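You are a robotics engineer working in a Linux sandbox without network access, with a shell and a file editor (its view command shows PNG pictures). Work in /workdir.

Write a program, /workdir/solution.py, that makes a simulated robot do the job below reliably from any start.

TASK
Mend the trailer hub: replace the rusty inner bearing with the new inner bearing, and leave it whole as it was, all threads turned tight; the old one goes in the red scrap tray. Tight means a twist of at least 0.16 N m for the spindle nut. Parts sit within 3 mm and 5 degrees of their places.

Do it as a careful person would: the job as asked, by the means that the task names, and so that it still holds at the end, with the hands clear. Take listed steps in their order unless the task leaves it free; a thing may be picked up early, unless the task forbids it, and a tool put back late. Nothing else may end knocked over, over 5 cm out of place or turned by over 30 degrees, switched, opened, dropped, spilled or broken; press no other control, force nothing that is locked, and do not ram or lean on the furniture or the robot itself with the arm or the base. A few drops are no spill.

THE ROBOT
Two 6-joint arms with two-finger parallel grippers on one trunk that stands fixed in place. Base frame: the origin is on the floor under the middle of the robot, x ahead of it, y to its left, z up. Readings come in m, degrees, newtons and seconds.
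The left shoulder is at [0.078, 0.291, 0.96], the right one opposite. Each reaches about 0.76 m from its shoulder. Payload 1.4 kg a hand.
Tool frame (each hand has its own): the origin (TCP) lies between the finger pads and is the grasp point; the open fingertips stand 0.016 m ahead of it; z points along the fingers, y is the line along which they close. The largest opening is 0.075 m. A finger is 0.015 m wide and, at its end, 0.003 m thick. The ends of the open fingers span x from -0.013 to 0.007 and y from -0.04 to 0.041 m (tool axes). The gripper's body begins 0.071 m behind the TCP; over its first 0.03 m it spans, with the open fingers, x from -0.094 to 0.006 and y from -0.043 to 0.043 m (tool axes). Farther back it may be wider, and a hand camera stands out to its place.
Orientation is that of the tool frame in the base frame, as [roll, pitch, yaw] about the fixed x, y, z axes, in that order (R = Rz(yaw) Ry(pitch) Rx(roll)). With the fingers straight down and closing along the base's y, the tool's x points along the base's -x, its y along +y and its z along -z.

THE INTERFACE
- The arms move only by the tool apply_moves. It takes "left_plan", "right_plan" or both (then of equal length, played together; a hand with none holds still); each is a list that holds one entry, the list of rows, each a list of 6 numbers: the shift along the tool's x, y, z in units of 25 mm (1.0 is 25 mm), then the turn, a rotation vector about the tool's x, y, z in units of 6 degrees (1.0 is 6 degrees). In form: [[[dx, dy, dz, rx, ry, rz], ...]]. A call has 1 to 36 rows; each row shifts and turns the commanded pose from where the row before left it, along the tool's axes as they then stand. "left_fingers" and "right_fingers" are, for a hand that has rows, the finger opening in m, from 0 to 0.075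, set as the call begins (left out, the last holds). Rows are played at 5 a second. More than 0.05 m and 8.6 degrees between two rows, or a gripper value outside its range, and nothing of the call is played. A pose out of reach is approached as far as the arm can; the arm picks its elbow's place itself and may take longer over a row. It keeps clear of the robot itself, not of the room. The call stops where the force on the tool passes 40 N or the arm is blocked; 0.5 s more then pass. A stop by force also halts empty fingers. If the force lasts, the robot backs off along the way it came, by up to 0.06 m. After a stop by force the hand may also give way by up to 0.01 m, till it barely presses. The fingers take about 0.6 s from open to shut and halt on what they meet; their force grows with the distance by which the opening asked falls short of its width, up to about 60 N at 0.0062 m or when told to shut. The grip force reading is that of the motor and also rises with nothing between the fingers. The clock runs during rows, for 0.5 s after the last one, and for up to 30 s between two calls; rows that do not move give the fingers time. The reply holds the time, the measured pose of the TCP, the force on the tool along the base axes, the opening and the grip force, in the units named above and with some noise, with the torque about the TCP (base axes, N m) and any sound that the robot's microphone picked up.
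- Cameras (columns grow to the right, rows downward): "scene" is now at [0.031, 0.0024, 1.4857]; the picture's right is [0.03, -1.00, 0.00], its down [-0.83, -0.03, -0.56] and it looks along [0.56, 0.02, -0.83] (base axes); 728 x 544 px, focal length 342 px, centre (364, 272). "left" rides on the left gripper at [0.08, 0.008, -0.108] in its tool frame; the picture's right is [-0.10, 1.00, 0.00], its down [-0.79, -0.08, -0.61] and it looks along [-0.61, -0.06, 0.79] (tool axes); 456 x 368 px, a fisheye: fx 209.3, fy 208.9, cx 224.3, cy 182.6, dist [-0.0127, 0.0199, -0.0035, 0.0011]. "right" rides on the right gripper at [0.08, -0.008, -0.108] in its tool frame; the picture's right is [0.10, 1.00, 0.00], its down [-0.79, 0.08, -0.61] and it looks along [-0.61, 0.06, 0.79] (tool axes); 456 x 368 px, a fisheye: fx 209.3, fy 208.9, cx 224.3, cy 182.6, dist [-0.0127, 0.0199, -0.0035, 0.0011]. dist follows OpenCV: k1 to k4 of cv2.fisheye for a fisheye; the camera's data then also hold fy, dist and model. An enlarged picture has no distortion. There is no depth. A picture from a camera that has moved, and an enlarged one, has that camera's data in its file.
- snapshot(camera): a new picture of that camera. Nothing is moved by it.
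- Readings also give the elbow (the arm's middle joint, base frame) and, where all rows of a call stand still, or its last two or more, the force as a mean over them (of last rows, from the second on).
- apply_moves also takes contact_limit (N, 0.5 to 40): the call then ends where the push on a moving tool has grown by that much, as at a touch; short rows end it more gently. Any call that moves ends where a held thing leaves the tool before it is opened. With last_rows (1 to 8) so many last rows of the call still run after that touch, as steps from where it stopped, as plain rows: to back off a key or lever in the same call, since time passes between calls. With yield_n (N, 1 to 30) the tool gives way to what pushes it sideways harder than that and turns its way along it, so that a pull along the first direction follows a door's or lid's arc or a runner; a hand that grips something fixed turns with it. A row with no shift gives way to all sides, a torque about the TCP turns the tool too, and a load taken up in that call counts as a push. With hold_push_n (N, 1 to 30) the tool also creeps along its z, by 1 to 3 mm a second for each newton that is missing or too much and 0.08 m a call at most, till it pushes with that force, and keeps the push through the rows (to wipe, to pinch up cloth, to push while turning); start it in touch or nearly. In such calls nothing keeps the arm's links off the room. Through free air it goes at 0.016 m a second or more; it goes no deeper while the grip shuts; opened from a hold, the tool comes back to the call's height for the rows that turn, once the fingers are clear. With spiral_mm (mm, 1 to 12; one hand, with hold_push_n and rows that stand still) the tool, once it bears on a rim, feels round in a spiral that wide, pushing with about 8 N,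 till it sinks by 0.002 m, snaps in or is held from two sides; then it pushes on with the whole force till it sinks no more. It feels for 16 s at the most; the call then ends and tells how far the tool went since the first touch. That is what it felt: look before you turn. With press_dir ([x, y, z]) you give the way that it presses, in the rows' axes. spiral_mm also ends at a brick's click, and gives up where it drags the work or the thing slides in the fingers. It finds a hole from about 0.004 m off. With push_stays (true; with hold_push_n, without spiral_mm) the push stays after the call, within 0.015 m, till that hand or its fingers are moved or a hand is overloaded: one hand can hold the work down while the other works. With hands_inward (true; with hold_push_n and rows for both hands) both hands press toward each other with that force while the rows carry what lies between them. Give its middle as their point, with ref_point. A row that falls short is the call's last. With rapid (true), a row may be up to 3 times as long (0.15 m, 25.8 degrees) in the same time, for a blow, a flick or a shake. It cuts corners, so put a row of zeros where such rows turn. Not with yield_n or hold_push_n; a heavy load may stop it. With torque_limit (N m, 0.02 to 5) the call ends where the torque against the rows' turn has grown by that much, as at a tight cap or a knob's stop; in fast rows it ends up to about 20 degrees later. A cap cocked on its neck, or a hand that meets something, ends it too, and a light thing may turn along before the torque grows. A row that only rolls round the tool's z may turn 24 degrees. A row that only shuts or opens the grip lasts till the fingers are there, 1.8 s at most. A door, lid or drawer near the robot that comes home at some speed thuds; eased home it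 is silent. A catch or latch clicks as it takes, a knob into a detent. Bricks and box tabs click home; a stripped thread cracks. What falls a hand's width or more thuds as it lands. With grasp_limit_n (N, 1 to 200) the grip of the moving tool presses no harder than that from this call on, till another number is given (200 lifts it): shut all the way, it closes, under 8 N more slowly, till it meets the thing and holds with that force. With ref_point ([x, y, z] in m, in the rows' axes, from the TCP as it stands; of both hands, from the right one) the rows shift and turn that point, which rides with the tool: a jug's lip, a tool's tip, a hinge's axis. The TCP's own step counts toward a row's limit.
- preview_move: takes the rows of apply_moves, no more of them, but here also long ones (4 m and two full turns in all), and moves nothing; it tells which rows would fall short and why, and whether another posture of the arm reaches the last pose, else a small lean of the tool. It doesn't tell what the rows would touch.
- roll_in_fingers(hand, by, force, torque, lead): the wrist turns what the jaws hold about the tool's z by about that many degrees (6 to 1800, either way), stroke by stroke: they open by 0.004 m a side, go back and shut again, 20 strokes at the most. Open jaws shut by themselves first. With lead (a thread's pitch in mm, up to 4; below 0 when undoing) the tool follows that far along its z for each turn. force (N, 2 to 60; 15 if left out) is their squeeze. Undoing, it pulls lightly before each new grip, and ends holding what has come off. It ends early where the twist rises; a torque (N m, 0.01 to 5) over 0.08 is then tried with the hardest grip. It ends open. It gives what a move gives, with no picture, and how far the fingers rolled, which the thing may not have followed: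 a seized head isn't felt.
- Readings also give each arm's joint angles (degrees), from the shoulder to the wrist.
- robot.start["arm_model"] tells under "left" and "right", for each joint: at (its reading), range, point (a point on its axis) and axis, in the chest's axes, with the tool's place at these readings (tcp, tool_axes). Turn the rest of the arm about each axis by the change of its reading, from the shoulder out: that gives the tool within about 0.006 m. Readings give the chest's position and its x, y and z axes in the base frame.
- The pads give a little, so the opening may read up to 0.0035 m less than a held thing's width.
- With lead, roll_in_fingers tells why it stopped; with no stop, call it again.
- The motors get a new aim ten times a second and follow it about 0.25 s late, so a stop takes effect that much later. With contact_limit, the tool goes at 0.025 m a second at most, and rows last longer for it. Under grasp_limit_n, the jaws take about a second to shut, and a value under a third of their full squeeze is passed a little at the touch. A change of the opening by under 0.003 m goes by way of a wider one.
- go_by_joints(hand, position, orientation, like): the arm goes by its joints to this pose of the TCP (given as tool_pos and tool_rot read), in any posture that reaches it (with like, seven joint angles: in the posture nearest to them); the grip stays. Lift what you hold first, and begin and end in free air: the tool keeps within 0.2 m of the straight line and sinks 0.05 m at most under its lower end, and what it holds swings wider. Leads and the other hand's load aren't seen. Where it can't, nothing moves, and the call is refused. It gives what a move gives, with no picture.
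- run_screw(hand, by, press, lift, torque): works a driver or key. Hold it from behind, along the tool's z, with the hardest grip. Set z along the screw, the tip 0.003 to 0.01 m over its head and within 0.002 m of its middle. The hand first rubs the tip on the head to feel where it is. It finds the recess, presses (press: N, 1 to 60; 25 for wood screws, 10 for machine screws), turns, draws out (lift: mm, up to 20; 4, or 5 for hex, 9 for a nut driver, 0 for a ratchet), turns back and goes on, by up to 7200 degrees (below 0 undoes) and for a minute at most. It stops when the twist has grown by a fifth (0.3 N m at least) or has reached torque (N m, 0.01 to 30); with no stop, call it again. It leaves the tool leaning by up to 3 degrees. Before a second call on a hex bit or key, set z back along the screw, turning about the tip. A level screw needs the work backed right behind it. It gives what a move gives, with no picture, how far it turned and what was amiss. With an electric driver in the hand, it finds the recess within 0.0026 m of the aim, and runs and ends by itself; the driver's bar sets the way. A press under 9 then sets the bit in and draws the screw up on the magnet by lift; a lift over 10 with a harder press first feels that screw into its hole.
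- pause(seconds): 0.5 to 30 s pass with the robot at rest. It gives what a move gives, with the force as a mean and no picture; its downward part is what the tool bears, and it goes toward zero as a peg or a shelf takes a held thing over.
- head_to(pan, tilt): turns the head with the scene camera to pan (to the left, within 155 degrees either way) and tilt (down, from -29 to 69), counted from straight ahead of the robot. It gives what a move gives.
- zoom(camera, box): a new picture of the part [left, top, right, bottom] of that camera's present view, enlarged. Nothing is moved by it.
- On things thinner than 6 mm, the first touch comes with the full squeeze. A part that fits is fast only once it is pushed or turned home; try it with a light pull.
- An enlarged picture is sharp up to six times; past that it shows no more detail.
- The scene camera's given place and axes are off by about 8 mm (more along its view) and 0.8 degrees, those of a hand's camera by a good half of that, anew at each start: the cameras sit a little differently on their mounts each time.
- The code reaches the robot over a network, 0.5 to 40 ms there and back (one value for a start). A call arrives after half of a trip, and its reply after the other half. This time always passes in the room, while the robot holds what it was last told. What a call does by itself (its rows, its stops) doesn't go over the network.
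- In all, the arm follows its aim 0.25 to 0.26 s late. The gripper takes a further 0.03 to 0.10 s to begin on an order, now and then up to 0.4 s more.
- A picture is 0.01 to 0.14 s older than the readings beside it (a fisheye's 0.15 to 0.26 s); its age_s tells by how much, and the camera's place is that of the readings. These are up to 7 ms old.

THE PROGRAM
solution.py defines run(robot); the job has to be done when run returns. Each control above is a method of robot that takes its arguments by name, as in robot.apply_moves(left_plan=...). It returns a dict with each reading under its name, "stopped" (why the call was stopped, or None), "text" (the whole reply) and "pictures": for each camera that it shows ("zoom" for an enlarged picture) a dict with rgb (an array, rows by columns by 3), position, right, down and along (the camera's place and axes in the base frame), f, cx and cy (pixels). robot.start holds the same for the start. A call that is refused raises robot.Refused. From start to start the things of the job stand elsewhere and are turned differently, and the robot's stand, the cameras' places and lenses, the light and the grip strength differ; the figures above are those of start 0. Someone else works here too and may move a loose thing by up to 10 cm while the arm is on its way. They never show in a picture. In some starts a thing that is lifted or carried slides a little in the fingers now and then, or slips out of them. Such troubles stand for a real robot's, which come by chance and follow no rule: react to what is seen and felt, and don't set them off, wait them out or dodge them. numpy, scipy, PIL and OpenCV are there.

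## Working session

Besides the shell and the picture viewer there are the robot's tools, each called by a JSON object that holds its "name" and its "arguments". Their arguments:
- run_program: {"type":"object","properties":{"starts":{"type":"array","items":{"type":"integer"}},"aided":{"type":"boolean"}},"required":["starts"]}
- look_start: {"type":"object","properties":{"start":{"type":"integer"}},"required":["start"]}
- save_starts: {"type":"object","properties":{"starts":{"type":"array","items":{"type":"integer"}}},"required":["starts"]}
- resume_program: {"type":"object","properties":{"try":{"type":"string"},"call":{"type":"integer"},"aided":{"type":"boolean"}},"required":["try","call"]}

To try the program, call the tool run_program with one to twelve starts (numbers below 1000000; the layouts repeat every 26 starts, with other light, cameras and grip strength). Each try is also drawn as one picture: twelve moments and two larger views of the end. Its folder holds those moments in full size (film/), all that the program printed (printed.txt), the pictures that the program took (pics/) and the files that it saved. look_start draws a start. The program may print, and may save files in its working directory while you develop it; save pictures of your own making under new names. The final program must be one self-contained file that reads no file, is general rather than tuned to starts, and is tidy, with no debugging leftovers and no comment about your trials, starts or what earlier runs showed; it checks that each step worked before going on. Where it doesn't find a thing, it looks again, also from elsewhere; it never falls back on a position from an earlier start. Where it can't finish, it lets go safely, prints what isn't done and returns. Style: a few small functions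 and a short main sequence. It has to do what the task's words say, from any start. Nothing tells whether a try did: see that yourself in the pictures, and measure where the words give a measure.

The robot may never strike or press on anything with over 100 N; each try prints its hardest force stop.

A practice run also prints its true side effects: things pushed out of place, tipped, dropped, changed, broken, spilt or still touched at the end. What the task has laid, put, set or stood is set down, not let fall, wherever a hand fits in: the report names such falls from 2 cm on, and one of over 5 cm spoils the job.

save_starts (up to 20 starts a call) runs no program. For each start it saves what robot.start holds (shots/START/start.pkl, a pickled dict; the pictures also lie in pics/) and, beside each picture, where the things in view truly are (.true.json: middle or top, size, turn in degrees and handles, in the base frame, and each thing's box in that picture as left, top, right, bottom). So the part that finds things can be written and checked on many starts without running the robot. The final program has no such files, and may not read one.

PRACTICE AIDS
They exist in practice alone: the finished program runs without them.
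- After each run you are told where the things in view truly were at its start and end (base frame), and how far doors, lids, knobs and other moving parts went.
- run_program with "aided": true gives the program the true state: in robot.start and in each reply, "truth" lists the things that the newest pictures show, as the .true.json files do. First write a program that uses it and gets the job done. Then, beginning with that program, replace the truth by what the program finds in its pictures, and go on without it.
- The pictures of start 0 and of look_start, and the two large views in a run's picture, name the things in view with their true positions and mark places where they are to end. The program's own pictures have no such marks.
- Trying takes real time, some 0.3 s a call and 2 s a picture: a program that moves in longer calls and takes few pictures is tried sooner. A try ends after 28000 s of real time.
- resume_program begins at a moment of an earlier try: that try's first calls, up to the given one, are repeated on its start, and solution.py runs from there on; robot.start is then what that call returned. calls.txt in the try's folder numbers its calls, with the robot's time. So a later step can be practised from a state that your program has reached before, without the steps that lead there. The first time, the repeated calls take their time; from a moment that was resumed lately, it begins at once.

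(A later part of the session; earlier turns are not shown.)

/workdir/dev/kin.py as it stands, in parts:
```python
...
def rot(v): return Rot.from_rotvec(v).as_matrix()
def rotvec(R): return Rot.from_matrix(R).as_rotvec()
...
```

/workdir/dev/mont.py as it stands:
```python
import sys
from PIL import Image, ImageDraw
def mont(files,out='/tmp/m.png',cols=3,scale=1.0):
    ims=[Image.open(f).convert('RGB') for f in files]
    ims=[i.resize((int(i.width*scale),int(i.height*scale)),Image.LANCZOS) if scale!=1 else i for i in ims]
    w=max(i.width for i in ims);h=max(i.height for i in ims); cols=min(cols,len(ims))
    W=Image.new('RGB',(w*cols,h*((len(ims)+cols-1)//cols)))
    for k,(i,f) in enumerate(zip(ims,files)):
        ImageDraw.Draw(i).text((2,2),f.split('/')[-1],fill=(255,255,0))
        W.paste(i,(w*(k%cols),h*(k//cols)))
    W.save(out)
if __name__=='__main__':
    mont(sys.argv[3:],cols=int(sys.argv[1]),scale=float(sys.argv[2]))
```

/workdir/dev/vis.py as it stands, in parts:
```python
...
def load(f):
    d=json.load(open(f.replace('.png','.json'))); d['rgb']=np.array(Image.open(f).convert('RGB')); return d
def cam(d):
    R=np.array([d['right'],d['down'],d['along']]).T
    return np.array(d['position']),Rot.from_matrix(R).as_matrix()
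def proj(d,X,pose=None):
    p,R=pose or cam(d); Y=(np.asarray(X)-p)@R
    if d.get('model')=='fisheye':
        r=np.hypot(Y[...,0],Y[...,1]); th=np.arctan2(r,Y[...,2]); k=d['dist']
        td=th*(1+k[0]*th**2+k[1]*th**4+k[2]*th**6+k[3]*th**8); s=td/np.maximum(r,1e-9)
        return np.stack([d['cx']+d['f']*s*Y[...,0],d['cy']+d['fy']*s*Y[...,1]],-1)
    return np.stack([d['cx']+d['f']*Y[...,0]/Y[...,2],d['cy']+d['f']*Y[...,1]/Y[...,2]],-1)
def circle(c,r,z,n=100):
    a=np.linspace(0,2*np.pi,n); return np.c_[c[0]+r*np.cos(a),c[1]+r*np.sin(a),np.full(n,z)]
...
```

```bash
cd /workdir; cat > dev/fit0.py <<'EOF'
import sys,pickle; sys.path.insert(0,'/workdir/dev')
from vis import *
np.set_printoptions(precision=2,suppress=True,linewidth=200)
def chroma(rgb):
    L=np.log(rgb.astype(np.float32)+6)
    return np.dstack([L[...,0]-L[...,1],L[...,2]-L[...,1],L[...,1]])
def sample(img,U):
    return cv2.remap(img,(U[...,0]-.5).astype(np.float32),(U[...,1]-.5).astype(np.float32),cv2.INTER_LINEAR,borderMode=cv2.BORDER_CONSTANT,borderValue=0)
def box_outline(c,a,b,z0,z1,eye,step):
    "silhouette of a box: points and outward directions"
    X=[];T=[];O=[]
    for ax,sg in [(0,1),(0,-1),(1,1),(1,-1)]:
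        h=[a/2,b/2]; t=np.arange(-h[1-ax]+step,h[1-ax]-step/2,step)
        P=np.zeros((len(t),3)); P[:,ax]=c[ax]+sg*h[ax]; P[:,1-ax]=c[1-ax]+t
        P[:,2]=z0 if sg*(eye[ax]-P[0,ax])>0 else z1
        X.append(P); d=np.zeros(3); d[1-ax]=1; T.append(np.tile(d,(len(t),1))); d=np.zeros(3); d[ax]=sg; O.append(np.tile(d,(len(t),1)))
    return np.vstack(X),np.vstack(T),np.vstack(O)
def normals(d,X,T,O,pose):
    U=proj(d,X,pose); t=proj(d,X+1e-4*T,pose)-U; n=np.c_[t[:,1],-t[:,0]]; n/=np.linalg.norm(n,axis=1)[:,None]+1e-12
    n*=np.sign(((proj(d,X+1e-4*O,pose)-U)*n).sum(1))[:,None]
    return U,n
def bump(pose,x):
    return pose[0]+x[:3],rot(x[3:])@pose[1]
def locate(d,c,pose,reaches=(24,12,6,3,2),show=None):
    rgb=cv2.GaussianBlur(d['rgb'].astype(np.float32),(0,0),.6)
    ch=chroma(rgb)
    wood0=(ch[...,0]>0.02)&(ch[...,0]<.4)&(ch[...,1]<-.2)&(ch[...,2]>4.1)
    w=np.median(ch[wood0],0); ch=ch-w
    wood=(np.abs(ch[...,0])<.13)&(np.abs(ch[...,1])<.2)&(ch[...,2]>-1.0)
    blue=(ch[...,0]<-.35)&(ch[...,1]>.65)
    green=(ch[...,0]<-.28)&(ch[...,1]<.5)&(ch[...,2]>-1.4)
    cls=np.dstack([wood,blue,green]).astype(np.float32)
    for reach in reaches:
        A=[];
        for (cc,a,b,z0,z1,step,ci,co) in [(c,.15,.15,.749,.7605,.003,1,0),(c+[-.035,0],.33,.8,.74,.749,.008,0,2)]:
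            X,T,O=box_outline(cc,a,b,z0,z1,pose[0],step)
            U,n=normals(d,X,T,O,pose)
            s=np.arange(-reach-5,reach+5.01,.5)
            G=U[:,None]+s[None,:,None]*n[:,None]
            C=sample(cls,G); P=sample(rgb,G)
            idx=np.arange(10,len(s)-10)
            ins=np.mean([C[:,idx-k,ci] for k in range(4,10)],0); out=np.mean([C[:,idx+k,co] for k in range(4,10)],0)
            dv=P[:,idx+5]-P[:,idx-5]; dv/=np.linalg.norm(dv,axis=2,keepdims=True)+1e-6
            g=((P[:,idx+1]-P[:,idx-1])*dv).sum(2)
            sc=g*(ins>.6)*(out>.6)
            j=np.clip(sc.argmax(1),1,len(idx)-2); i=np.arange(len(j))
            ok=(sc[i,j]>4)&(((X-pose[0])@pose[1])[:,2]>0.2*np.linalg.norm(X-pose[0],axis=1))
            a_,b_,c_=g[i,j-1],g[i,j],g[i,j+1]; off=s[idx[j]]+.5*np.clip(.5*(a_-c_)/np.minimum(a_-2*b_+c_,-1e-6),-1,1)
            A.append((X[ok],(U+off[:,None]*n)[ok],n[ok]))
        X,M,n=[np.vstack(a) for a in zip(*A)]
        for it in range(6):
            f=lambda x:((proj(d,X,bump(pose,x))-M)*n).sum(1)
            r=f(np.zeros(6)); Jm=np.array([(f(np.eye(6)[k]*1e-5)-r)/1e-5 for k in range(6)]).T
            sg=max(.3,reach/4/(1+it)); wt=1/(1+(r/sg)**2)
            H=Jm.T@(Jm*wt[:,None])
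            pose=bump(pose,-np.linalg.solve(H+np.diag([1/.02**2]*3+[1/.1**2]*3),Jm.T@(wt*r)))
    if show is not None:
        im=cv2.resize(d['rgb'],None,fx=2,fy=2)
        for m,rr in zip(M,r): cv2.circle(im,(int(m[0]*2),int(m[1]*2)),1,(0,255,255) if abs(rr)<.5 else (255,0,0),-1)
        show.append(im)
    return pose,[len(a[0]) for a in A],np.median(np.abs(r)),np.sqrt(np.diag(np.linalg.inv(H)))*.3
if __name__=='__main__':
  for run in ['005_start0','005_start1','005_start5']:
    L=pickle.load(open(f'runs/{run}/log.pkl','rb'))
    c=np.array([t['centre'] for t in L['start']['truth'] if t['name']=='tall dust cap'][0][:2])
    show=[]
    for e in L['log']:
        if 'fish' not in e: continue
        d=e['fish']; p0=cam(d); pose,n,res,sd=locate(d,c,p0,show=show); e['pose']=pose
        tp=np.array(e['r']['left_tool_pos']); dR=pose[1]@p0[1].T
        if run[-1]!='1': print(np.array(e['r']['left_joint angles'])[J].round(0),'tcp',(pose[0]+dR@(tp-p0[0])-tp)*1000,'rot',np.degrees(rotvec(dR)),n,round(res,2),(sd[:3].max()*1000).round(2),np.degrees(sd[3:].max()).round(2))
    pickle.dump(L,open(f'runs/{run}/log2.pkl','wb'))
    if run[-1]=='0': Image.fromarray(np.hstack([show[1],show[16]])).save('/tmp/m.png')
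EOF
python3 dev/fit0.py
```

```text
[21. 44. 52. 59. 90.  0.] tcp [-5.28 -5.53 -5.77] rot [ 2.85  0.63 -4.15] [51, 112] 0.15 0.45 0.08
[21. 44. 64. 48. 90.  0.] tcp [-4.53 -5.46 -6.95] rot [ 2.9   0.61 -4.11] [54, 88] 0.13 0.32 0.07
[21. 34. 83. 28. 90. -0.] tcp [-4.41 -4.81 -7.89] rot [ 3.5   0.39 -3.62] [50, 85] 0.14 0.29 0.06
[21. 53. 45. 64. 90. -0.] tcp [-4.37 -4.02 -5.44] rot [ 2.33  0.76 -4.21] [60, 92] 0.16 0.34 0.08
[22. 48. 56. 56. 98. 19.] tcp [-1.56 -2.79 -6.4 ] rot [ 2.71  1.28 -4.13] [53, 111] 0.14 0.25 0.06
[ 20.  48.  56.  56.  83. -20.] tcp [-5.2  -5.08 -4.18] rot [ 2.49  0.79 -4.15] [49, 108] 0.11 0.53 0.1
[21. 43. 64. 47. 90. -0.] tcp [-3.78 -3.67 -6.68] rot [ 2.83  0.67 -3.94] [60, 86] 0.12 0.32 0.07
[21. 46. 59. 49. 90. -0.] tcp [-4.56 -5.96 -6.06] rot [ 2.86  0.59 -4.14] [49, 89] 0.15 0.37 0.07
[21. 44. 64. 48. 90. -0.] tcp [-3.46 -3.05 -6.82] rot [ 2.83  0.66 -3.89] [57, 85] 0.14 0.34 0.07
[20. 43. 65. 47. 90. -1.] tcp [-5.56 -5.58 -6.64] rot [ 2.87  0.53 -4.14] [68, 85] 0.13 0.36 0.07
[21. 43. 64. 48. 90. -0.] tcp [-3.74 -3.34 -6.24] rot [ 2.85  0.56 -3.86] [57, 89] 0.14 0.35 0.07
[21. 43. 57. 54. 90. -0.] tcp [-4.44 -3.34 -6.24] rot [ 2.85  0.53 -3.88] [58, 104] 0.12 0.4 0.08
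[23. 54. 37. 79. 90.  1.] tcp [-4.16 -2.36 -4.65] rot [ 1.93  1.21 -4.36] [73, 135] 0.15 0.37 0.07
[24. 59. 36. 84. 90.  3.] tcp [-3.07 -2.28 -4.59] rot [ 1.25  0.74 -4.46] [65, 119] 0.1 0.3 0.06
[21. 53. 45. 82. 90. 40.] tcp [-0.75 -3.7  -5.73] rot [ 1.19  1.4  -4.7 ] [62, 185] 0.15 0.32 0.06
[18. 51. 50. 80. 90. 77.] tcp [ 1.18 -1.89 -4.56] rot [ 1.26  1.37 -4.69] [66, 128] 0.11 0.36 0.07
[ 17.  57.  40.  83.  90. 108.] tcp [ 3.25 -0.2  -4.62] rot [ 1.19  1.96 -4.65] [59, 105] 0.14 0.4 0.07
[19. 60. 33. 84. 90. 48.] tcp [ 1.44 -1.72 -5.13] rot [ 1.27  0.92 -4.34] [65, 149] 0.13 0.3 0.06
[ 26.  58.  36.  84.  90. -15.] tcp [-3.63 -1.87 -3.72] rot [ 1.19  0.98 -4.38] [81, 131] 0.14 0.3 0.06
[ 29.  51.  49.  80.  90. -62.] tcp [-4.28  1.39 -2.77] rot [ 1.54  1.91 -4.34] [72, 96] 0.11 0.38 0.06
[  26.   56.   41.   83.   90. -107.] tcp [-5.59  2.91 -4.38] rot [ 1.49  2.03 -4.58] [58, 144] 0.15 0.38 0.08
[ 28.  56.  39.  84.  90. -44.] tcp [-4.93 -1.72 -2.66] rot [ 1.39  1.7  -4.61] [70, 94] 0.12 0.43 0.07
[  6.  29.  96.  45.  88. -15.] tcp [-2.65 -4.25 -5.78] rot [ 1.01  1.22 -4.39] [64, 129] 0.21 0.29 0.07
[ -4.  24. 119.  14.  80. -23.] tcp [-0.44 -5.16 -7.8 ] rot [ 1.43  0.75 -4.14] [30, 109] 0.23 0.36 0.07
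[ -3.  42.  88.  26.  80. -22.] tcp [-1.53 -6.09 -6.42] rot [ 1.39  0.88 -4.35] [39, 60] 0.24 0.44 0.09
[ -3.  36.  76.  45.  80. -22.] tcp [-2.38 -6.35 -7.26] rot [ 1.38  0.82 -4.21] [75, 99] 0.21 0.61 0.11
[21. 43. 64. 47. 90. -0.] tcp [-4.98 -5.32 -5.96] rot [ 2.83  0.47 -4.1 ] [53, 86] 0.13 0.35 0.07
[16. 38. 61. 56. 90.  0.] tcp [-1.11 -1.33 -4.28] rot [ 0.59 -1.34 -1.44] [47, 122] 0.17 0.41 0.08
[16. 39. 71. 44. 90.  0.] tcp [-0.26 -0.31 -4.58] rot [ 0.56 -1.37 -1.4 ] [46, 105] 0.19 0.3 0.06
[16. 31. 88. 26. 90.  0.] tcp [-0.79 -0.94 -4.76] rot [ 0.84 -1.39 -1.34] [36, 80] 0.2 0.32 0.07
[16. 47. 56. 59. 90.  0.] tcp [-0.44 -1.23 -5.04] rot [ 0.28 -1.38 -1.63] [49, 109] 0.17 0.32 0.07
[16. 43. 64. 52. 98. 19.] tcp [-0.19  0.39 -5.43] rot [ 0.66 -1.22 -1.39] [52, 107] 0.17 0.26 0.06
[ 15.  43.  64.  52.  82. -19.] tcp [-0.02 -3.34 -3.81] rot [ 0.46 -0.92 -1.51] [55, 119] 0.22 0.36 0.07
[16. 39. 71. 45. 90. -0.] tcp [-0.05 -0.25 -5.23] rot [ 0.55 -1.26 -1.36] [48, 105] 0.19 0.28 0.06
[15. 42. 67. 46. 90. -0.] tcp [-0.93 -2.72 -4.51] rot [ 0.52 -1.38 -1.61] [40, 102] 0.21 0.3 0.07
[16. 40. 71. 45. 90. -0.] tcp [ 0.54 -0.13 -5.03] rot [ 0.57 -1.2  -1.35] [46, 105] 0.18 0.3 0.06
[15. 39. 72. 45. 90. -1.] tcp [-1.04 -2.48 -5.04] rot [ 0.63 -1.29 -1.54] [53, 105] 0.21 0.3 0.06
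[16. 40. 70. 45. 90. -0.] tcp [-0.3  -0.33 -4.57] rot [ 0.6  -1.38 -1.3 ] [46, 104] 0.15 0.29 0.06
[16. 39. 65. 51. 90. -0.] tcp [-0.8  -1.43 -4.87] rot [ 0.56 -1.32 -1.47] [49, 114] 0.24 0.37 0.07
[17. 47. 49. 74. 90.  1.] tcp [-1.19  0.01 -5.24] rot [ 0.14 -1.4  -1.42] [69, 159] 0.16 0.32 0.06
[18. 50. 52. 78. 90.  2.] tcp [-0.67  0.31 -6.19] rot [-0.11 -1.38 -1.41] [62, 147] 0.21 0.34 0.07
[14. 48. 56. 77. 90. 38.] tcp [-0.15 -0.98 -6.42] rot [ 0.28 -1.04 -1.62] [54, 154] 0.17 0.39 0.07
[12. 45. 61. 74. 90. 76.] tcp [-1.26 -0.44 -5.79] rot [ 0.55 -0.81 -1.62] [57, 123] 0.18 0.39 0.07
[ 11.  50.  53.  77.  90. 107.] tcp [ 0.12 -0.15 -4.57] rot [ 0.46 -0.34 -1.53] [50, 99] 0.19 0.46 0.08
[13. 52. 48. 80. 90. 48.] tcp [-0.65  1.12 -6.25] rot [ 0.48 -1.27 -1.3 ] [49, 139] 0.17 0.37 0.07
[ 20.  50.  52.  79.  90. -16.] tcp [-1.5  -0.95 -7.53] rot [-0.06 -0.73 -1.05] [74, 141] 0.15 0.31 0.06
[ 23.  46.  59.  75.  90. -62.] tcp [-0.28 -0.54 -5.86] rot [-0.25 -0.21 -1.23] [77, 98] 0.17 0.34 0.06
[  21.   50.   53.   77.   90. -106.] tcp [-1.5  -1.94 -5.49] rot [-0.23  0.09 -1.6 ] [44, 139] 0.17 0.41 0.08
[ 22.  49.  52.  78.  90. -44.] tcp [-1.04 -2.5  -5.9 ] rot [-0.3  -0.58 -1.59] [84, 121] 0.11 0.33 0.06
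[ -1.  29.  97.  45.  87. -17.] tcp [ 1.09  1.6  -6.6 ] rot [-0.16 -1.1  -1.56] [54, 137] 0.25 0.27 0.07
[-12.  26. 118.  14.  79. -25.] tcp [ 1.78  0.72 -5.84] rot [ 0.27 -1.33 -1.38] [8, 85] 0.14 0.3 0.07
[-10.  44.  87.  26.  79. -23.] tcp [ 0.92  1.15 -5.14] rot [ 0.32 -1.35 -2.16] [25, 33] 0.2 0.68 0.14
[ -9.  37.  75.  45.  79. -23.] tcp [-0.21  1.02 -6.04] rot [ 0.14 -1.62 -1.63] [68, 101] 0.23 0.43 0.08
[16. 38. 72. 44. 90. -0.] tcp [-0.6  -2.43 -3.87] rot [ 0.22 -1.44 -1.57] [45, 105] 0.2 0.29 0.06
```

View /tmp/m.png

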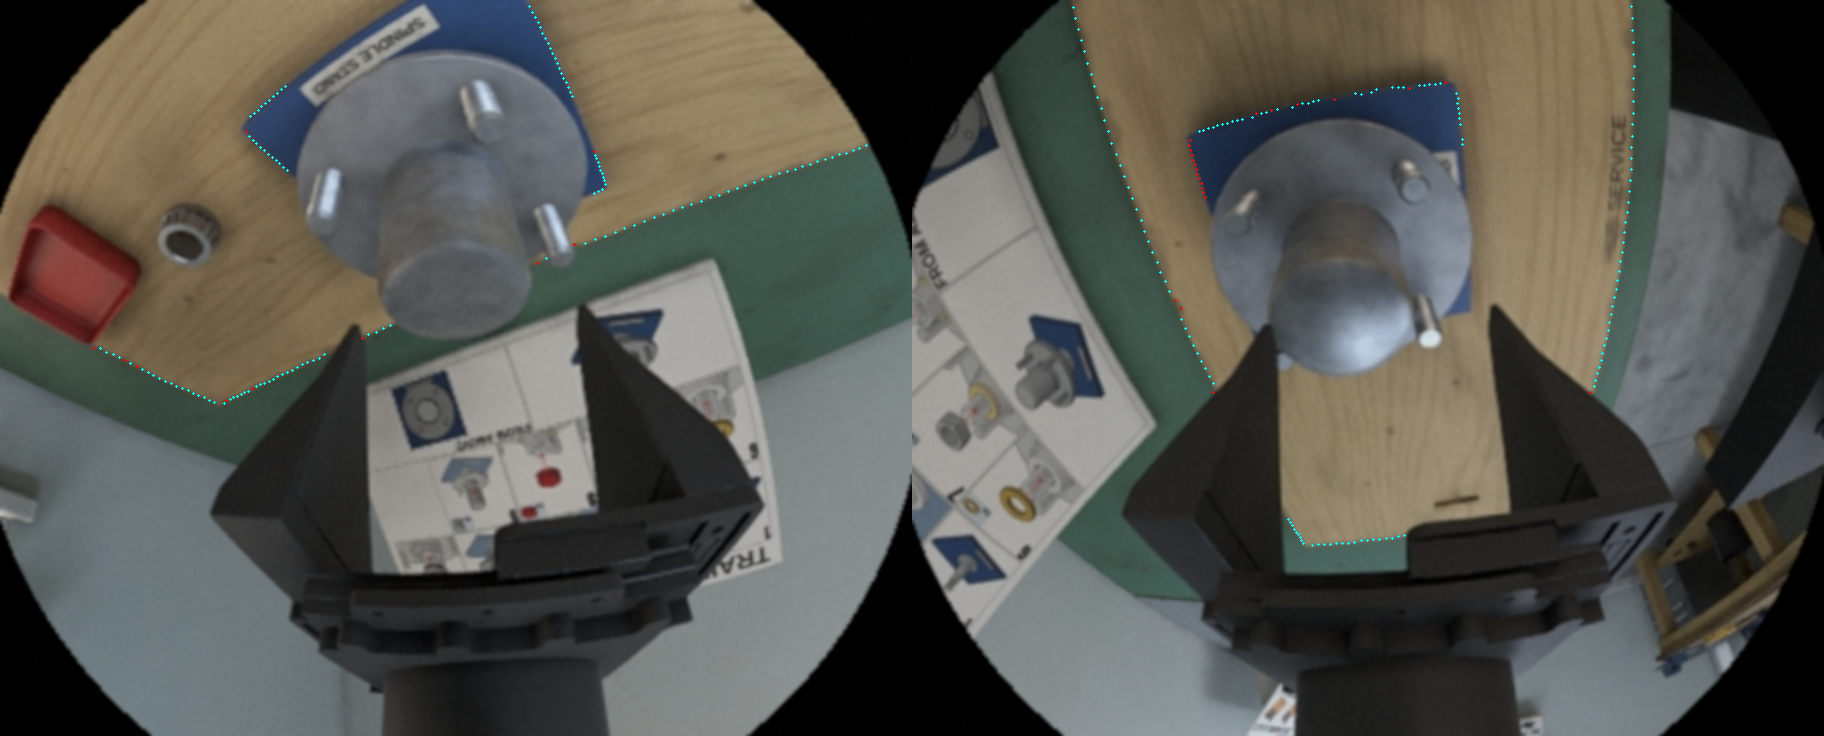

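```bash
cd /workdir; python3 dev/mont.py 4 1 $(ls runs/005_start0/pics/*zoom.png | tail -4)  $(ls runs/005_start5/pics/*zoom.png | tail -4)
```

```text
(no output)
```

View /tmp/m.png

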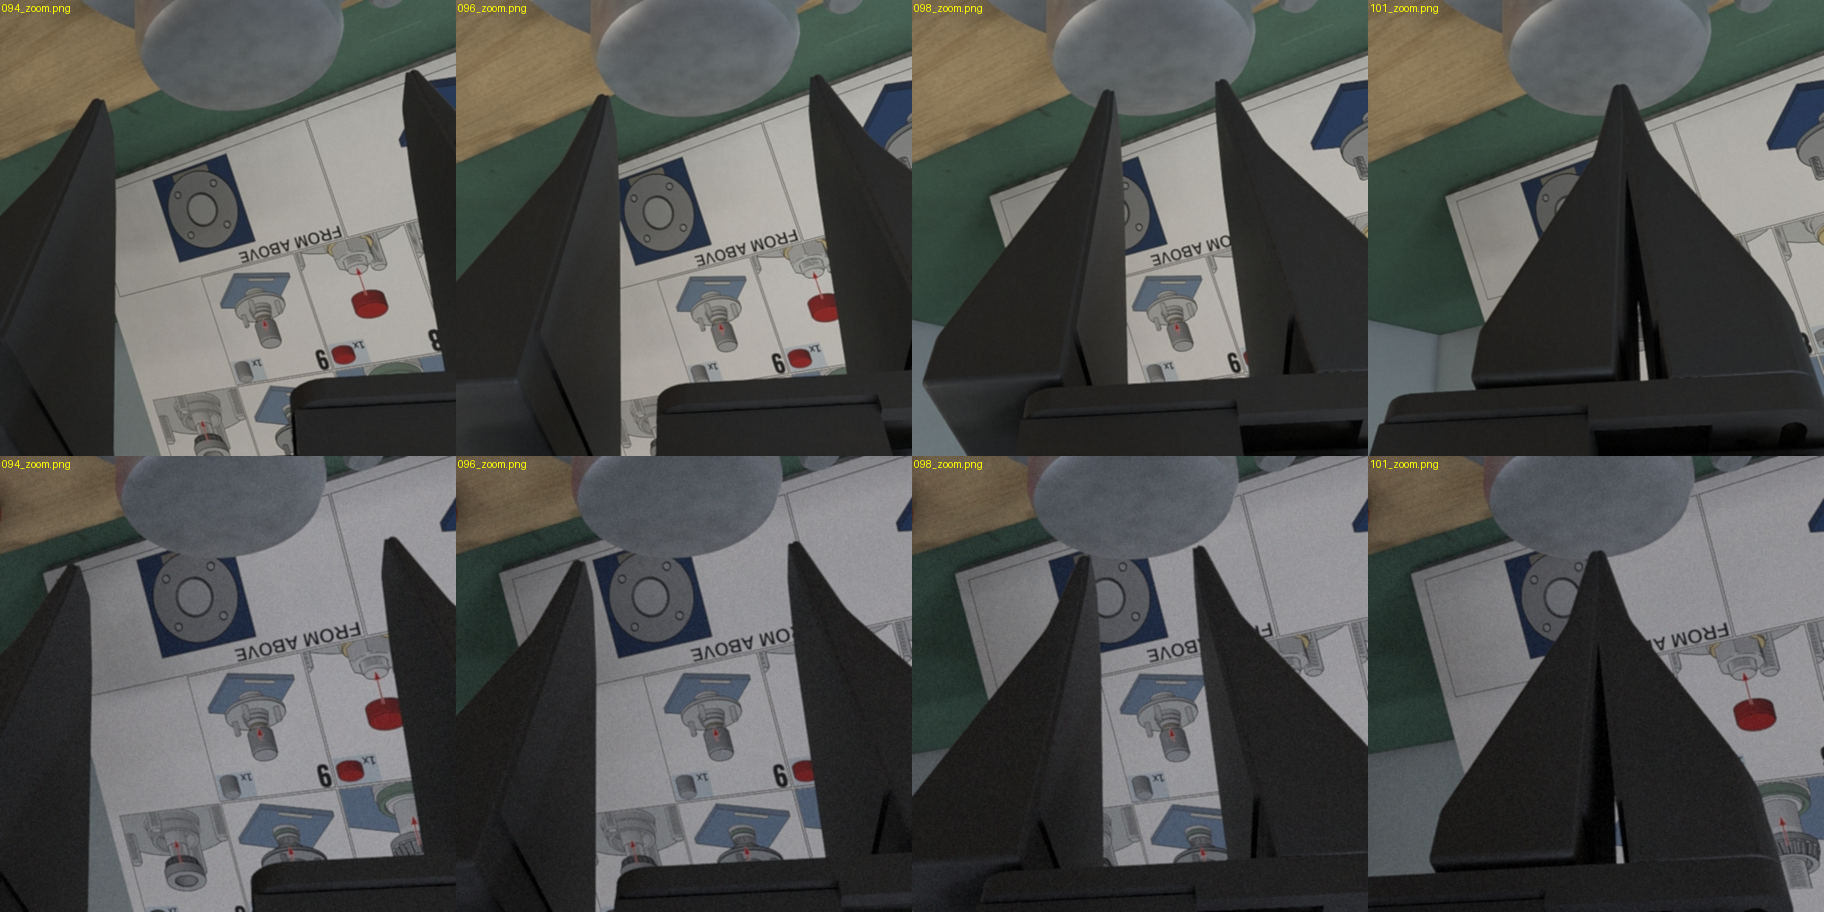

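```bash
cd /workdir
cat > dev/lib0.py <<'EOF'
import numpy as np, cv2, pickle
from scipy.spatial.transform import Rotation as Rot
np.set_printoptions(precision=2,suppress=True,linewidth=200)
LOGF=open('log.txt','a') if __name__!='lib0' else None
def log(*a):
    print(*a,file=LOGF,flush=True)
def rot(v): return Rot.from_rotvec(v).as_matrix()
def rotvec(R): return Rot.from_matrix(R).as_rotvec()
def V(*a): return np.array(a,float)
DOWN=np.diag([-1.,1,-1]); UP=V(0,0,1)
def ori(yaw,tilt=0): return rot([0,0,np.radians(yaw)])@rot([0,-np.radians(tilt),0])@DOWN
class Pic:
    def __init__(s,d):
        s.d=d; s.rgb=d['rgb']; s.p=np.array(d['position']); s.R=Rot.from_matrix(np.array([d['right'],d['down'],d['along']]).T).as_matrix()
    def px(s,X,pose=None):
        p,R=pose or (s.p,s.R); d=s.d; Y=(np.asarray(X)-p)@R
        if d.get('model')=='fisheye':
            r=np.hypot(Y[...,0],Y[...,1]); th=np.arctan2(r,Y[...,2]); k=d['dist']
            td=th*(1+k[0]*th**2+k[1]*th**4+k[2]*th**6+k[3]*th**8)/np.maximum(r,1e-9)
            return np.stack([d['cx']+d['f']*td*Y[...,0],d['cy']+d['fy']*td*Y[...,1]],-1)
        return np.stack([d['cx']+d['f']*Y[...,0]/Y[...,2],d['cy']+d['f']*Y[...,1]/Y[...,2]],-1)
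    def ray(s,U):
        U=np.asarray(U,float); d=s.d
        return np.stack([(U[...,0]-d['cx'])/d['f'],(U[...,1]-d['cy'])/d['f'],np.ones(U.shape[:-1])],-1)@s.R.T
    def onz(s,U,z):
        r=s.ray(U); return s.p+r*((z-s.p[2])/r[...,2:])
def chroma(rgb):
    L=np.log(rgb.astype(np.float32)+6)
    return np.dstack([L[...,0]-L[...,1],L[...,2]-L[...,1],L[...,1]])
def sample(img,U):
    return cv2.remap(img,(U[...,0]-.5).astype(np.float32),(U[...,1]-.5).astype(np.float32),cv2.INTER_LINEAR,borderMode=cv2.BORDER_CONSTANT,borderValue=0)
def box_outline(c,a,b,z0,z1,eye,step):
    X=[];T=[];O=[]
    for ax,sg in [(0,1),(0,-1),(1,1),(1,-1)]:
        h=[a/2,b/2]; t=np.arange(-h[1-ax]+step,h[1-ax]-step/2,step)
        P=np.zeros((len(t),3)); P[:,ax]=c[ax]+sg*h[ax]; P[:,1-ax]=c[1-ax]+t
        P[:,2]=z0 if sg*(eye[ax]-P[0,ax])>0 else z1
        X.append(P); T.append(np.tile(np.eye(3)[1-ax],(len(t),1))); O.append(np.tile(sg*np.eye(3)[ax],(len(t),1)))
    return np.vstack(X),np.vstack(T),np.vstack(O)
def normals(pic,X,T,O):
    U=pic.px(X); t=pic.px(X+1e-4*T)-U; n=np.c_[t[:,1],-t[:,0]]; n/=np.linalg.norm(n,axis=1)[:,None]+1e-12
    n*=np.sign(((pic.px(X+1e-4*O)-U)*n).sum(1))[:,None]
    return U,n
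def bump(pose,x): return pose[0]+x[:3],rot(x[3:])@pose[1]
def locate(pic,reaches=(24,12,6,3,2)):
    "job frame: origin on spindle axis at board top"
    rgb=cv2.GaussianBlur(pic.rgb.astype(np.float32),(0,0),.6)
    ch=chroma(rgb)
    wood0=(ch[...,0]>0.02)&(ch[...,0]<.4)&(ch[...,1]<-.2)&(ch[...,2]>4.1)
    ch=ch-np.median(ch[wood0],0)
    wood=(np.abs(ch[...,0])<.13)&(np.abs(ch[...,1])<.2)&(ch[...,2]>-1.0)
    blue=(ch[...,0]<-.35)&(ch[...,1]>.65)
    green=(ch[...,0]<-.28)&(ch[...,1]<.5)&(ch[...,2]>-1.4)
    cls=np.dstack([wood,blue,green]).astype(np.float32)
    for reach in reaches:
        A=[]; pose=(pic.p,pic.R)
        for (cc,a,b,z0,z1,step,ci,co) in [([0,0],.15,.15,0,.0115,.003,1,0),([-.035,0],.33,.8,-.009,0,.008,0,2)]:
            X,T,O=box_outline(cc,a,b,z0,z1,pose[0],step)
            U,n=normals(pic,X,T,O)
            s=np.arange(-reach-5,reach+5.01,.5)
            G=U[:,None]+s[None,:,None]*n[:,None]
            C=sample(cls,G); P=sample(rgb,G)
            idx=np.arange(10,len(s)-10)
            ins=np.mean([C[:,idx-k,ci] for k in range(4,10)],0); out=np.mean([C[:,idx+k,co] for k in range(4,10)],0)
            dv=P[:,idx+5]-P[:,idx-5]; dv/=np.linalg.norm(dv,axis=2,keepdims=True)+1e-6
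            g=((P[:,idx+1]-P[:,idx-1])*dv).sum(2)
            sc=g*(ins>.6)*(out>.6)
            j=np.clip(sc.argmax(1),1,len(idx)-2); i=np.arange(len(j))
            ok=(sc[i,j]>4)&(((X-pose[0])@pose[1])[:,2]>0.2*np.linalg.norm(X-pose[0],axis=1))
            a_,b_,c_=g[i,j-1],g[i,j],g[i,j+1]; off=s[idx[j]]+.5*np.clip(.5*(a_-c_)/np.minimum(a_-2*b_+c_,-1e-6),-1,1)
            A.append((X[ok],(U+off[:,None]*n)[ok],n[ok]))
        X,M,n=[np.vstack(a) for a in zip(*A)]
        for it in range(6):
            f=lambda x:((pic.px(X,bump(pose,x))-M)*n).sum(1)
            r=f(np.zeros(6)); Jm=np.array([(f(np.eye(6)[k]*1e-5)-r)/1e-5 for k in range(6)]).T
            sg=max(.3,reach/4/(1+it)); wt=1/(1+(r/sg)**2)
            H=Jm.T@(Jm*wt[:,None])
            pose=bump(pose,-np.linalg.solve(H+np.diag([1/.02**2]*3+[1/.1**2]*3),Jm.T@(wt*r)))
        pic.p,pic.R=pose
    return [len(a[0]) for a in A],round(np.median(np.abs(r)),2)
def rows_to(p0,R0,p1,R1,step=.025,ang=6,n=None):
    w=rotvec(R0.T@R1)
    n=n or int(max(1,np.ceil(np.linalg.norm(p1-p0)/step),np.ceil(np.degrees(np.linalg.norm(w))/ang)))
    return [list(np.r_[(R0@rot(w*i/n)).T@(p1-p0)/n/.025,np.degrees(w)/n/6]) for i in range(n)]
class Hand:
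    def __init__(s,robot,name,origin):
        s.robot,s.name=robot,name; s.take(robot.start); s.cmd=s.read
        s.dp=-origin; s.dR=np.eye(3)
        s.eye=V(.0797,.008 if name=='left' else -.008,-.1083)
        g=1 if name=='left' else -1
        s.eyeR=Rot.from_matrix([[-.0975*g,-.7873,-.6087],[.9952,-.0774*g,-.0594*g],[0,-.6118,.7911]]).as_matrix()
    def take(s,r):
        s.r=r; h=s.name
        s.read=np.array(r[h+'_tool_pos']), Rot.from_euler('xyz',r[h+'_tool_rot'],degrees=True).as_matrix()
        s.width=r[h+'_width']; s.F=np.array(r[h+'_wrist_force'])
    @property
    def p(s): return s.read[0]+s.dp
    @property
    def R(s): return s.dR@s.read[1]
    def play(s,rows,fingers=None,**kw):
        if fingers is not None: kw[s.name+'_fingers']=fingers
        r=s.robot.apply_moves(**{s.name+'_plan':[rows]},**kw); s.take(r)
        if r['stopped']: s.cmd=s.read
        h=s.name
        log(f"{r['t']} {h} p",s.p*1000,'lag',(s.read[0]-s.cmd[0])*1000,np.degrees(rotvec(s.read[1]@s.cmd[1].T)),'F',s.F,r[h+'_wrist_torque'],'w',s.width,r[h+'_grasp_force'],r['stopped'] or '',{k:v for k,v in r.items() if not k.startswith(('left','right','chest','head')) and k not in('t','text','stopped','truth','pictures')} or '')
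        return r
    def move(s,p,R=None,step=.025,rest=1,**kw):
        goal=(np.array(p)-s.dp,s.cmd[1] if R is None else s.dR.T@R)
        rows=rows_to(*s.cmd,*goal,step=step)+[[0]*6]*rest
        s.cmd=goal
        return s.play(rows,**kw)
    def shift(s,d,**kw): return s.move(s.cmd[0]+s.dp+d,**kw)
    def grip(s,w,n=4,**kw): return s.play([[0]*6]*n,fingers=w,**kw)
    def place(s,pic):
        pic.p,pic.R=s.p+s.R@s.eye,s.R@s.eyeR; return pic
    def look(s):
        pic=s.place(Pic(s.robot.snapshot(camera=s.name)['pictures'][s.name])); q=locate(pic); s.fish=pic
        R=pic.R@s.eyeR.T; s.dR=R@s.read[1].T; s.dp=pic.p-R@s.eye-s.read[0]
        log('  look',q,'p',s.p*1000,'dp',s.dp*1000,'dR',np.degrees(rotvec(s.dR)))
        return pic
    def zoom(s,X,size):
        u=s.place(s.fish).px(X); b=[int(round(v)) for v in (u[0]-size/2,u[1]-size/2,u[0]+size/2,u[1]+size/2)]
        b=[max(b[0],0),max(b[1],0),min(b[2],456),min(b[3],368)]
        r=s.robot.zoom(camera=s.name,box=b); s.truth=r.get('truth')
        pic=s.place(Pic(r['pictures']['zoom'])); KEEP.append((pic.d,pic.p,pic.R,s.p,s.R,s.width)); return pic
    def servo(s,p,R,tol=.0007,n=4,**kw):
        s.move(p,R,**kw)
        for i in range(n):
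            s.look(); e=p-s.p; w=rotvec(R@s.R.T)
            if np.linalg.norm(e)<tol and np.degrees(np.linalg.norm(w))<.5: break
            s.move(p,R,rest=2)
        else: s.look()
KEEP=[]
def truth(robot,h):
    for t in robot.snapshot(camera=h)['truth']:
        if t['name'] not in ('hub job board','hub leaflet','scrap','spindle stand'): log('    T',t['name'],t['centre'],t['size'],'yaw',t['yaw'],'tilt',t['tilt'],t['foot_top_z'])
EOF
cat > dev/exp3.py <<'EOF'
def run(robot):
    c=[np.array(t['centre']) for t in robot.start['truth'] if t['name']=='tall dust cap'][0]; c[2]=.749
    L,Rh=Hand(robot,'left',c),Hand(robot,'right',c)
    Rh.move(V(.33,-.2,.95)-c,ori(30,10))
    L.servo(V(.36,.1,.86)-c,ori(0,0))
    for w in [.075,.04,0.0]:
        L.grip(w)
        for sg in ([-1,1] if w else [0]): L.zoom(L.p+L.R@V(0,sg*w/2,.016),50)
        L.zoom(L.p+L.R@V(0,0,.016),170)
    L.grip(.075)
    Rh.servo(V(.36,-.03,.85)-c,ori(90,40))
    Rh.zoom(L.p,90); Rh.zoom(L.p+V(0,0,.05),200)
    pickle.dump(KEEP,open('keep.pkl','wb'))
EOF
cat dev/lib0.py dev/exp3.py > solution.py
```

```text
(no output)
```

{"name": "run_program", "arguments": {"starts": [0], "aided": true}}

```text
start 0: the program ran to its end; ended at 24 s after 35 calls; force stops 0; side effects: none; picture: runs/006_start0/film.png
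truly, at the start (base frame, m): new inner bearing middle [0.492, -0.052, 0.758], turned 95.0 degrees; four stud aluminum hub middle [0.54, 0.115, 0.805], turned -90.0 degrees; tall dust cap middle [0.54, 0.115, 0.843], turned -90.0 degrees; scrap top [0.435, -0.175, 0.753], turned -90.0 degrees; red scrap tray middle [0.435, -0.175, 0.761], turned -90.0 degrees; hub job board middle [0.505, 0.115, 0.748], turned -90.0 degrees; spindle stand middle [0.54, 0.115, 0.805], turned -90.0 degrees
truly, at the end (base frame, m): new inner bearing middle [0.492, -0.052, 0.758], turned 95.0 degrees; four stud aluminum hub middle [0.54, 0.115, 0.805], turned -90.0 degrees; tall dust cap middle [0.54, 0.115, 0.843], turned -90.0 degrees; scrap top [0.435, -0.175, 0.753], turned -90.0 degrees; hub job board middle [0.505, 0.115, 0.748], turned -90.0 degrees; red scrap tray middle [0.435, -0.175, 0.761], turned -90.0 degrees; spindle stand middle [0.54, 0.115, 0.805], turned -90.0 degrees
```

```bash
cd /workdir; R=$(ls -d runs/* | tail -1); tail -12 $R/log.txt; python3 dev/mont.py 5 .8 $R/pics/*zoom.png
```

```text
13.9 left p [-180.05  -14.32  110.83] lag [-0.05  0.73 -0.27] [0.23 0.11 0.02] F [-0.1  0.5  0.5] [-0.04, -0.01, -0.01] w 0.0 46.2  
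15.7 left p [-180.15  -13.92  110.63] lag [-0.15  1.13 -0.47] [0.23 0.11 0.02] F [ 0.  -0.8  0.3] [-0.01, -0.01, 0.0] w 0.0747 0.1  
18.9 right p [-180.5 -147.4  101.4] lag [-0.5 -2.4  0.4] [ 0.1   0.08 -0.14] F [-0.8 -0.3  0.7] [-0.02, 0.0, -0.04] w 0.075 0.1  
  look ([0, 129], np.float64(0.13)) p [-177.95 -162.94  102.46] dp [-537.45 -130.54 -747.94] dR [ 1.15 -1.7   1.17]
20.1 right p [-180.45 -145.74  101.66] lag [-0.45 -0.74  0.66] [ 0.28 -0.22  0.18] F [-1.2 -0.7  0. ] [0.04, -0.01, 0.01] w 0.075 0.1  
  look ([0, 126], np.float64(0.09)) p [-180.63 -152.55  101.41] dp [-537.63 -137.35 -748.19] dR [ 1.29 -1.57  1.31]
21.3 right p [-180.23 -146.95  100.31] lag [-0.23 -1.95 -0.69] [0.33 0.07 0.34] F [-0.3 -1.7  1.3] [0.01, 0.06, 0.02] w 0.075 0.0  
  look ([0, 122], np.float64(0.14)) p [-179.83 -142.37  100.87] dp [-537.23 -132.77 -747.63] dR [ 1.15 -1.55  1.3 ]
22.5 right p [-180.03 -145.97   99.67] lag [-0.03 -0.97 -1.33] [-0.    0.25  0.06] F [1.1 1.  0. ] [-0.03, 0.06, -0.01] w 0.075 0.0  
  look ([0, 123], np.float64(0.12)) p [-181.94 -143.09   98.41] dp [-539.14 -129.89 -748.89] dR [ 1.2  -1.64  1.54]
23.7 right p [-180.14 -145.69   99.51] lag [-0.14 -0.69 -1.49] [-0.05  0.09 -0.07] F [-0.1  0.2 -1.1] [0.04, -0.01, -0.02] w 0.075 0.0  
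  look ([0, 124], np.float64(0.1)) p [-179.62 -144.34  100.07] dp [-538.62 -128.54 -748.33] dR [ 1.09 -1.47  1.62]
```

View /tmp/m.png

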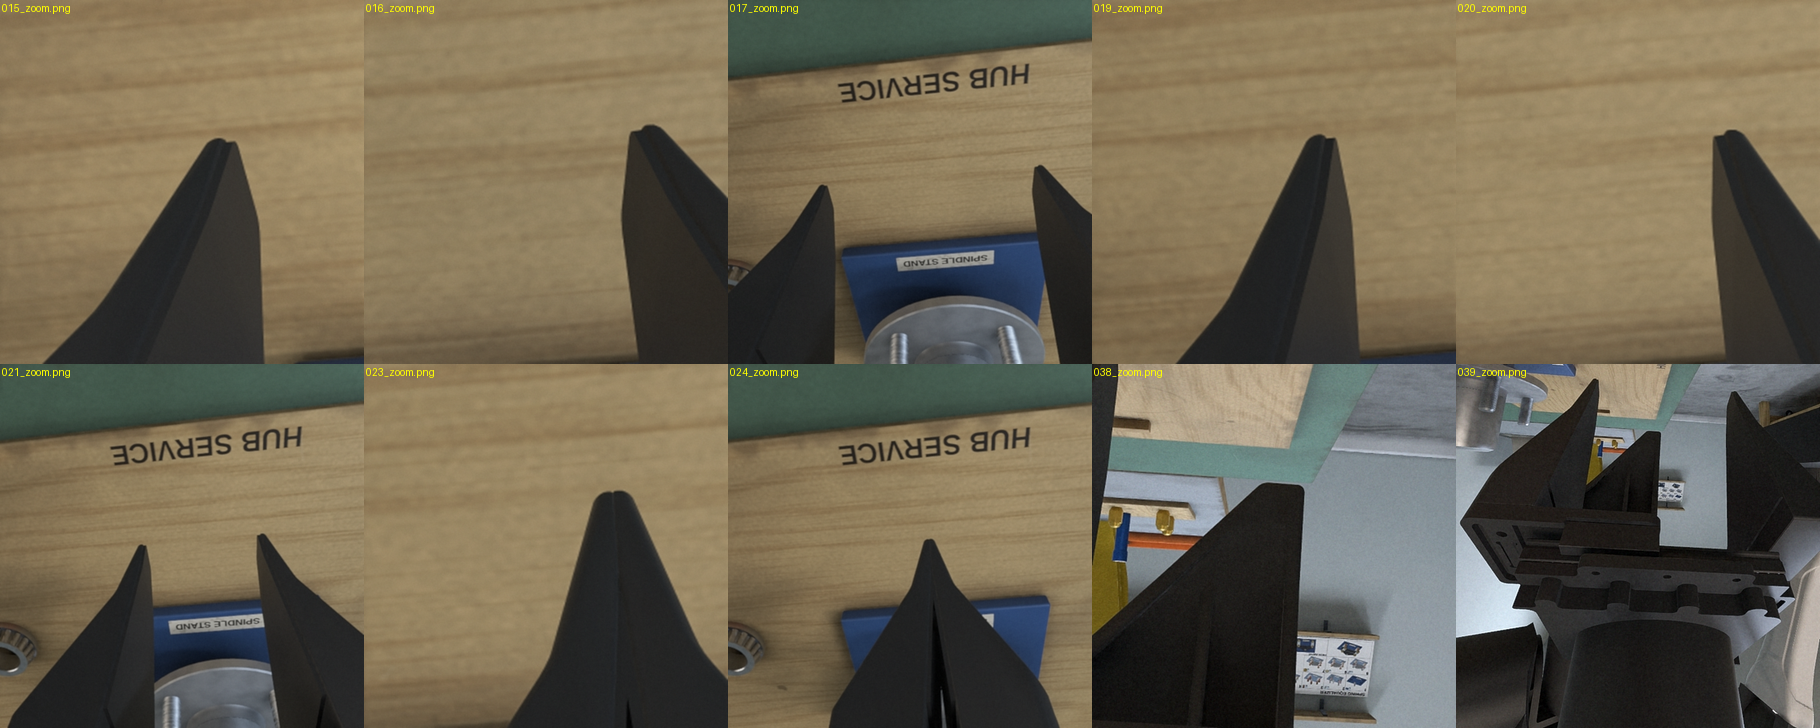

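```bash
cd /workdir; cat >> dev/lib0.py <<'EOF'
TIP=V(.0065,.0017,.016)
def tip_pixel(pic,p,R):
    "pixel of the foremost point of the dark finger in the picture; p,R tool pose"
    g=cv2.GaussianBlur(pic.rgb[...,0],(0,0),1)
    lo,hi=np.percentile(g,[3,60])
    n,lab=cv2.connectedComponents((g<(lo+hi)/2+5).astype(np.uint8))
    k=np.bincount(lab[-3][lab[-3]>0]).argmax()
    v,u=np.nonzero(lab==k); U=np.c_[u,v]+.5
    r=pic.ray(U)@R; e=(pic.p-p)@R
    Y=e+r*((TIP[0]-e[0])/r[:,:1])
    top=Y[:,2]>Y[:,2].max()-.0004
    y,z=Y[top,1].mean(),Y[:,2].max()
    return V(TIP[0],y,z)
def calibrate(s):
    s.grip(.075); s.look(); rays=[];P=[]
    for sg in (-1,1):
        X=V(TIP[0],sg*(s.width/2+TIP[1]),TIP[2]); pic=s.zoom(s.p+s.R@X,60)
        d=(tip_pixel(pic,s.p,s.R)-s.eye); rays.append(d/np.linalg.norm(d)); P.append(X)
    rays,P=np.array(rays),np.array(P)
    from scipy.optimize import least_squares
    def f(x):
        d=P-s.eye-x[:3]; d/=np.linalg.norm(d,axis=1)[:,None]
        return np.r_[(rays@rot(x[3:]).T-d).ravel()/.0005,x[:3]/.005,x[3:]/.006]
    x=least_squares(f,np.zeros(6),x_scale=.001).x
    s.eye=s.eye+x[:3]; s.eyeR=rot(x[3:])@s.eyeR
    log('calib',s.name,x[:3]*1000,np.degrees(x[3:]))
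    s.look()
EOF
cat > /tmp/t.py <<'EOF'
import sys; sys.path.insert(0,'/workdir/dev')
from lib0 import *
K=pickle.load(open('runs/006_start0/keep.pkl','rb'))
for i in [0,1,3,4,6]:
    d,cp,cR,p,R,w=K[i]; pic=Pic(d); pic.p,pic.R=cp,cR
    print(w,tip_pixel(pic,p,R)*1000)
EOF
python3 /tmp/t.py
cat > dev/exp4.py <<'EOF'
def run(robot):
    c=[np.array(t['centre']) for t in robot.start['truth'] if t['name']=='tall dust cap'][0]; c[2]=.749
    L,Rh=Hand(robot,'left',c),Hand(robot,'right',c)
    az=np.degrees(np.arctan2(c[1]-.3,c[0]-.06))
    Rh.move(V(.33,-.25,.95)-c,ori(20,10))
    L.move(V(-.13,.1,.12),ori(az,10))
    calibrate(L)
    R=ori(az,22)
    L.servo(V(0,0,.15),R)
    L.servo(V(0,0,.105),R)
    L.zoom(V(0,0,.1),200)
    L.grip(0,n=6,grasp_limit_n=40); L.look()
    for i in range(10):
        L.shift(V(0,0,.004),step=.002)
        if i%3==0: L.look(); truth(robot,'left')
    L.shift(V(0,0,.04)); L.look(); truth(robot,'left')
    L.zoom(V(0,0,.1),120); L.zoom(L.p,160)
    pickle.dump(KEEP,open('keep.pkl','wb'))
EOF
cat dev/lib0.py dev/exp4.py > solution.py
```

```text
0.075 [  6.5  -32.54  14.99]
0.075 [ 6.5  48.22 15.86]
0.0399 [  6.5  -14.65  15.19]
0.0399 [ 6.5  30.12 15.61]
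0.0 [ 6.5   7.73 15.36]
```

{"name": "run_program", "arguments": {"starts": [1], "aided": true}}

```text
start 1: the program ran to its end; ended at 35 s after 49 calls; force stops 0; side effects: none; picture: runs/007_start1/film.png
truly, at the start (base frame, m): new inner bearing middle [0.558, -0.084, 0.758], turned 45.0 degrees; four stud aluminum hub middle [0.49, 0.115, 0.805], turned -90.0 degrees; tall dust cap middle [0.49, 0.115, 0.843], turned -90.0 degrees; scrap top [0.407, -0.088, 0.753], turned 77.0 degrees; red scrap tray middle [0.407, -0.088, 0.761], turned 77.0 degrees; hub job board middle [0.455, 0.115, 0.748], turned -90.0 degrees; spindle stand middle [0.49, 0.115, 0.805], turned -90.0 degrees
truly, at the end (base frame, m): new inner bearing middle [0.558, -0.084, 0.758], turned 45.0 degrees; four stud aluminum hub middle [0.49, 0.114, 0.805], turned -88.0 degrees; tall dust cap middle [0.49, 0.114, 0.843], turned -88.0 degrees; scrap top [0.407, -0.088, 0.753], turned 77.0 degrees; spindle stand middle [0.49, 0.115, 0.805], turned -90.0 degrees; hub job board middle [0.455, 0.115, 0.748], turned -90.0 degrees; red scrap tray middle [0.407, -0.088, 0.761], turned 77.0 degrees; hub leaflet middle [0.815, 0.094, 0.873], turned -95.0 degrees
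```

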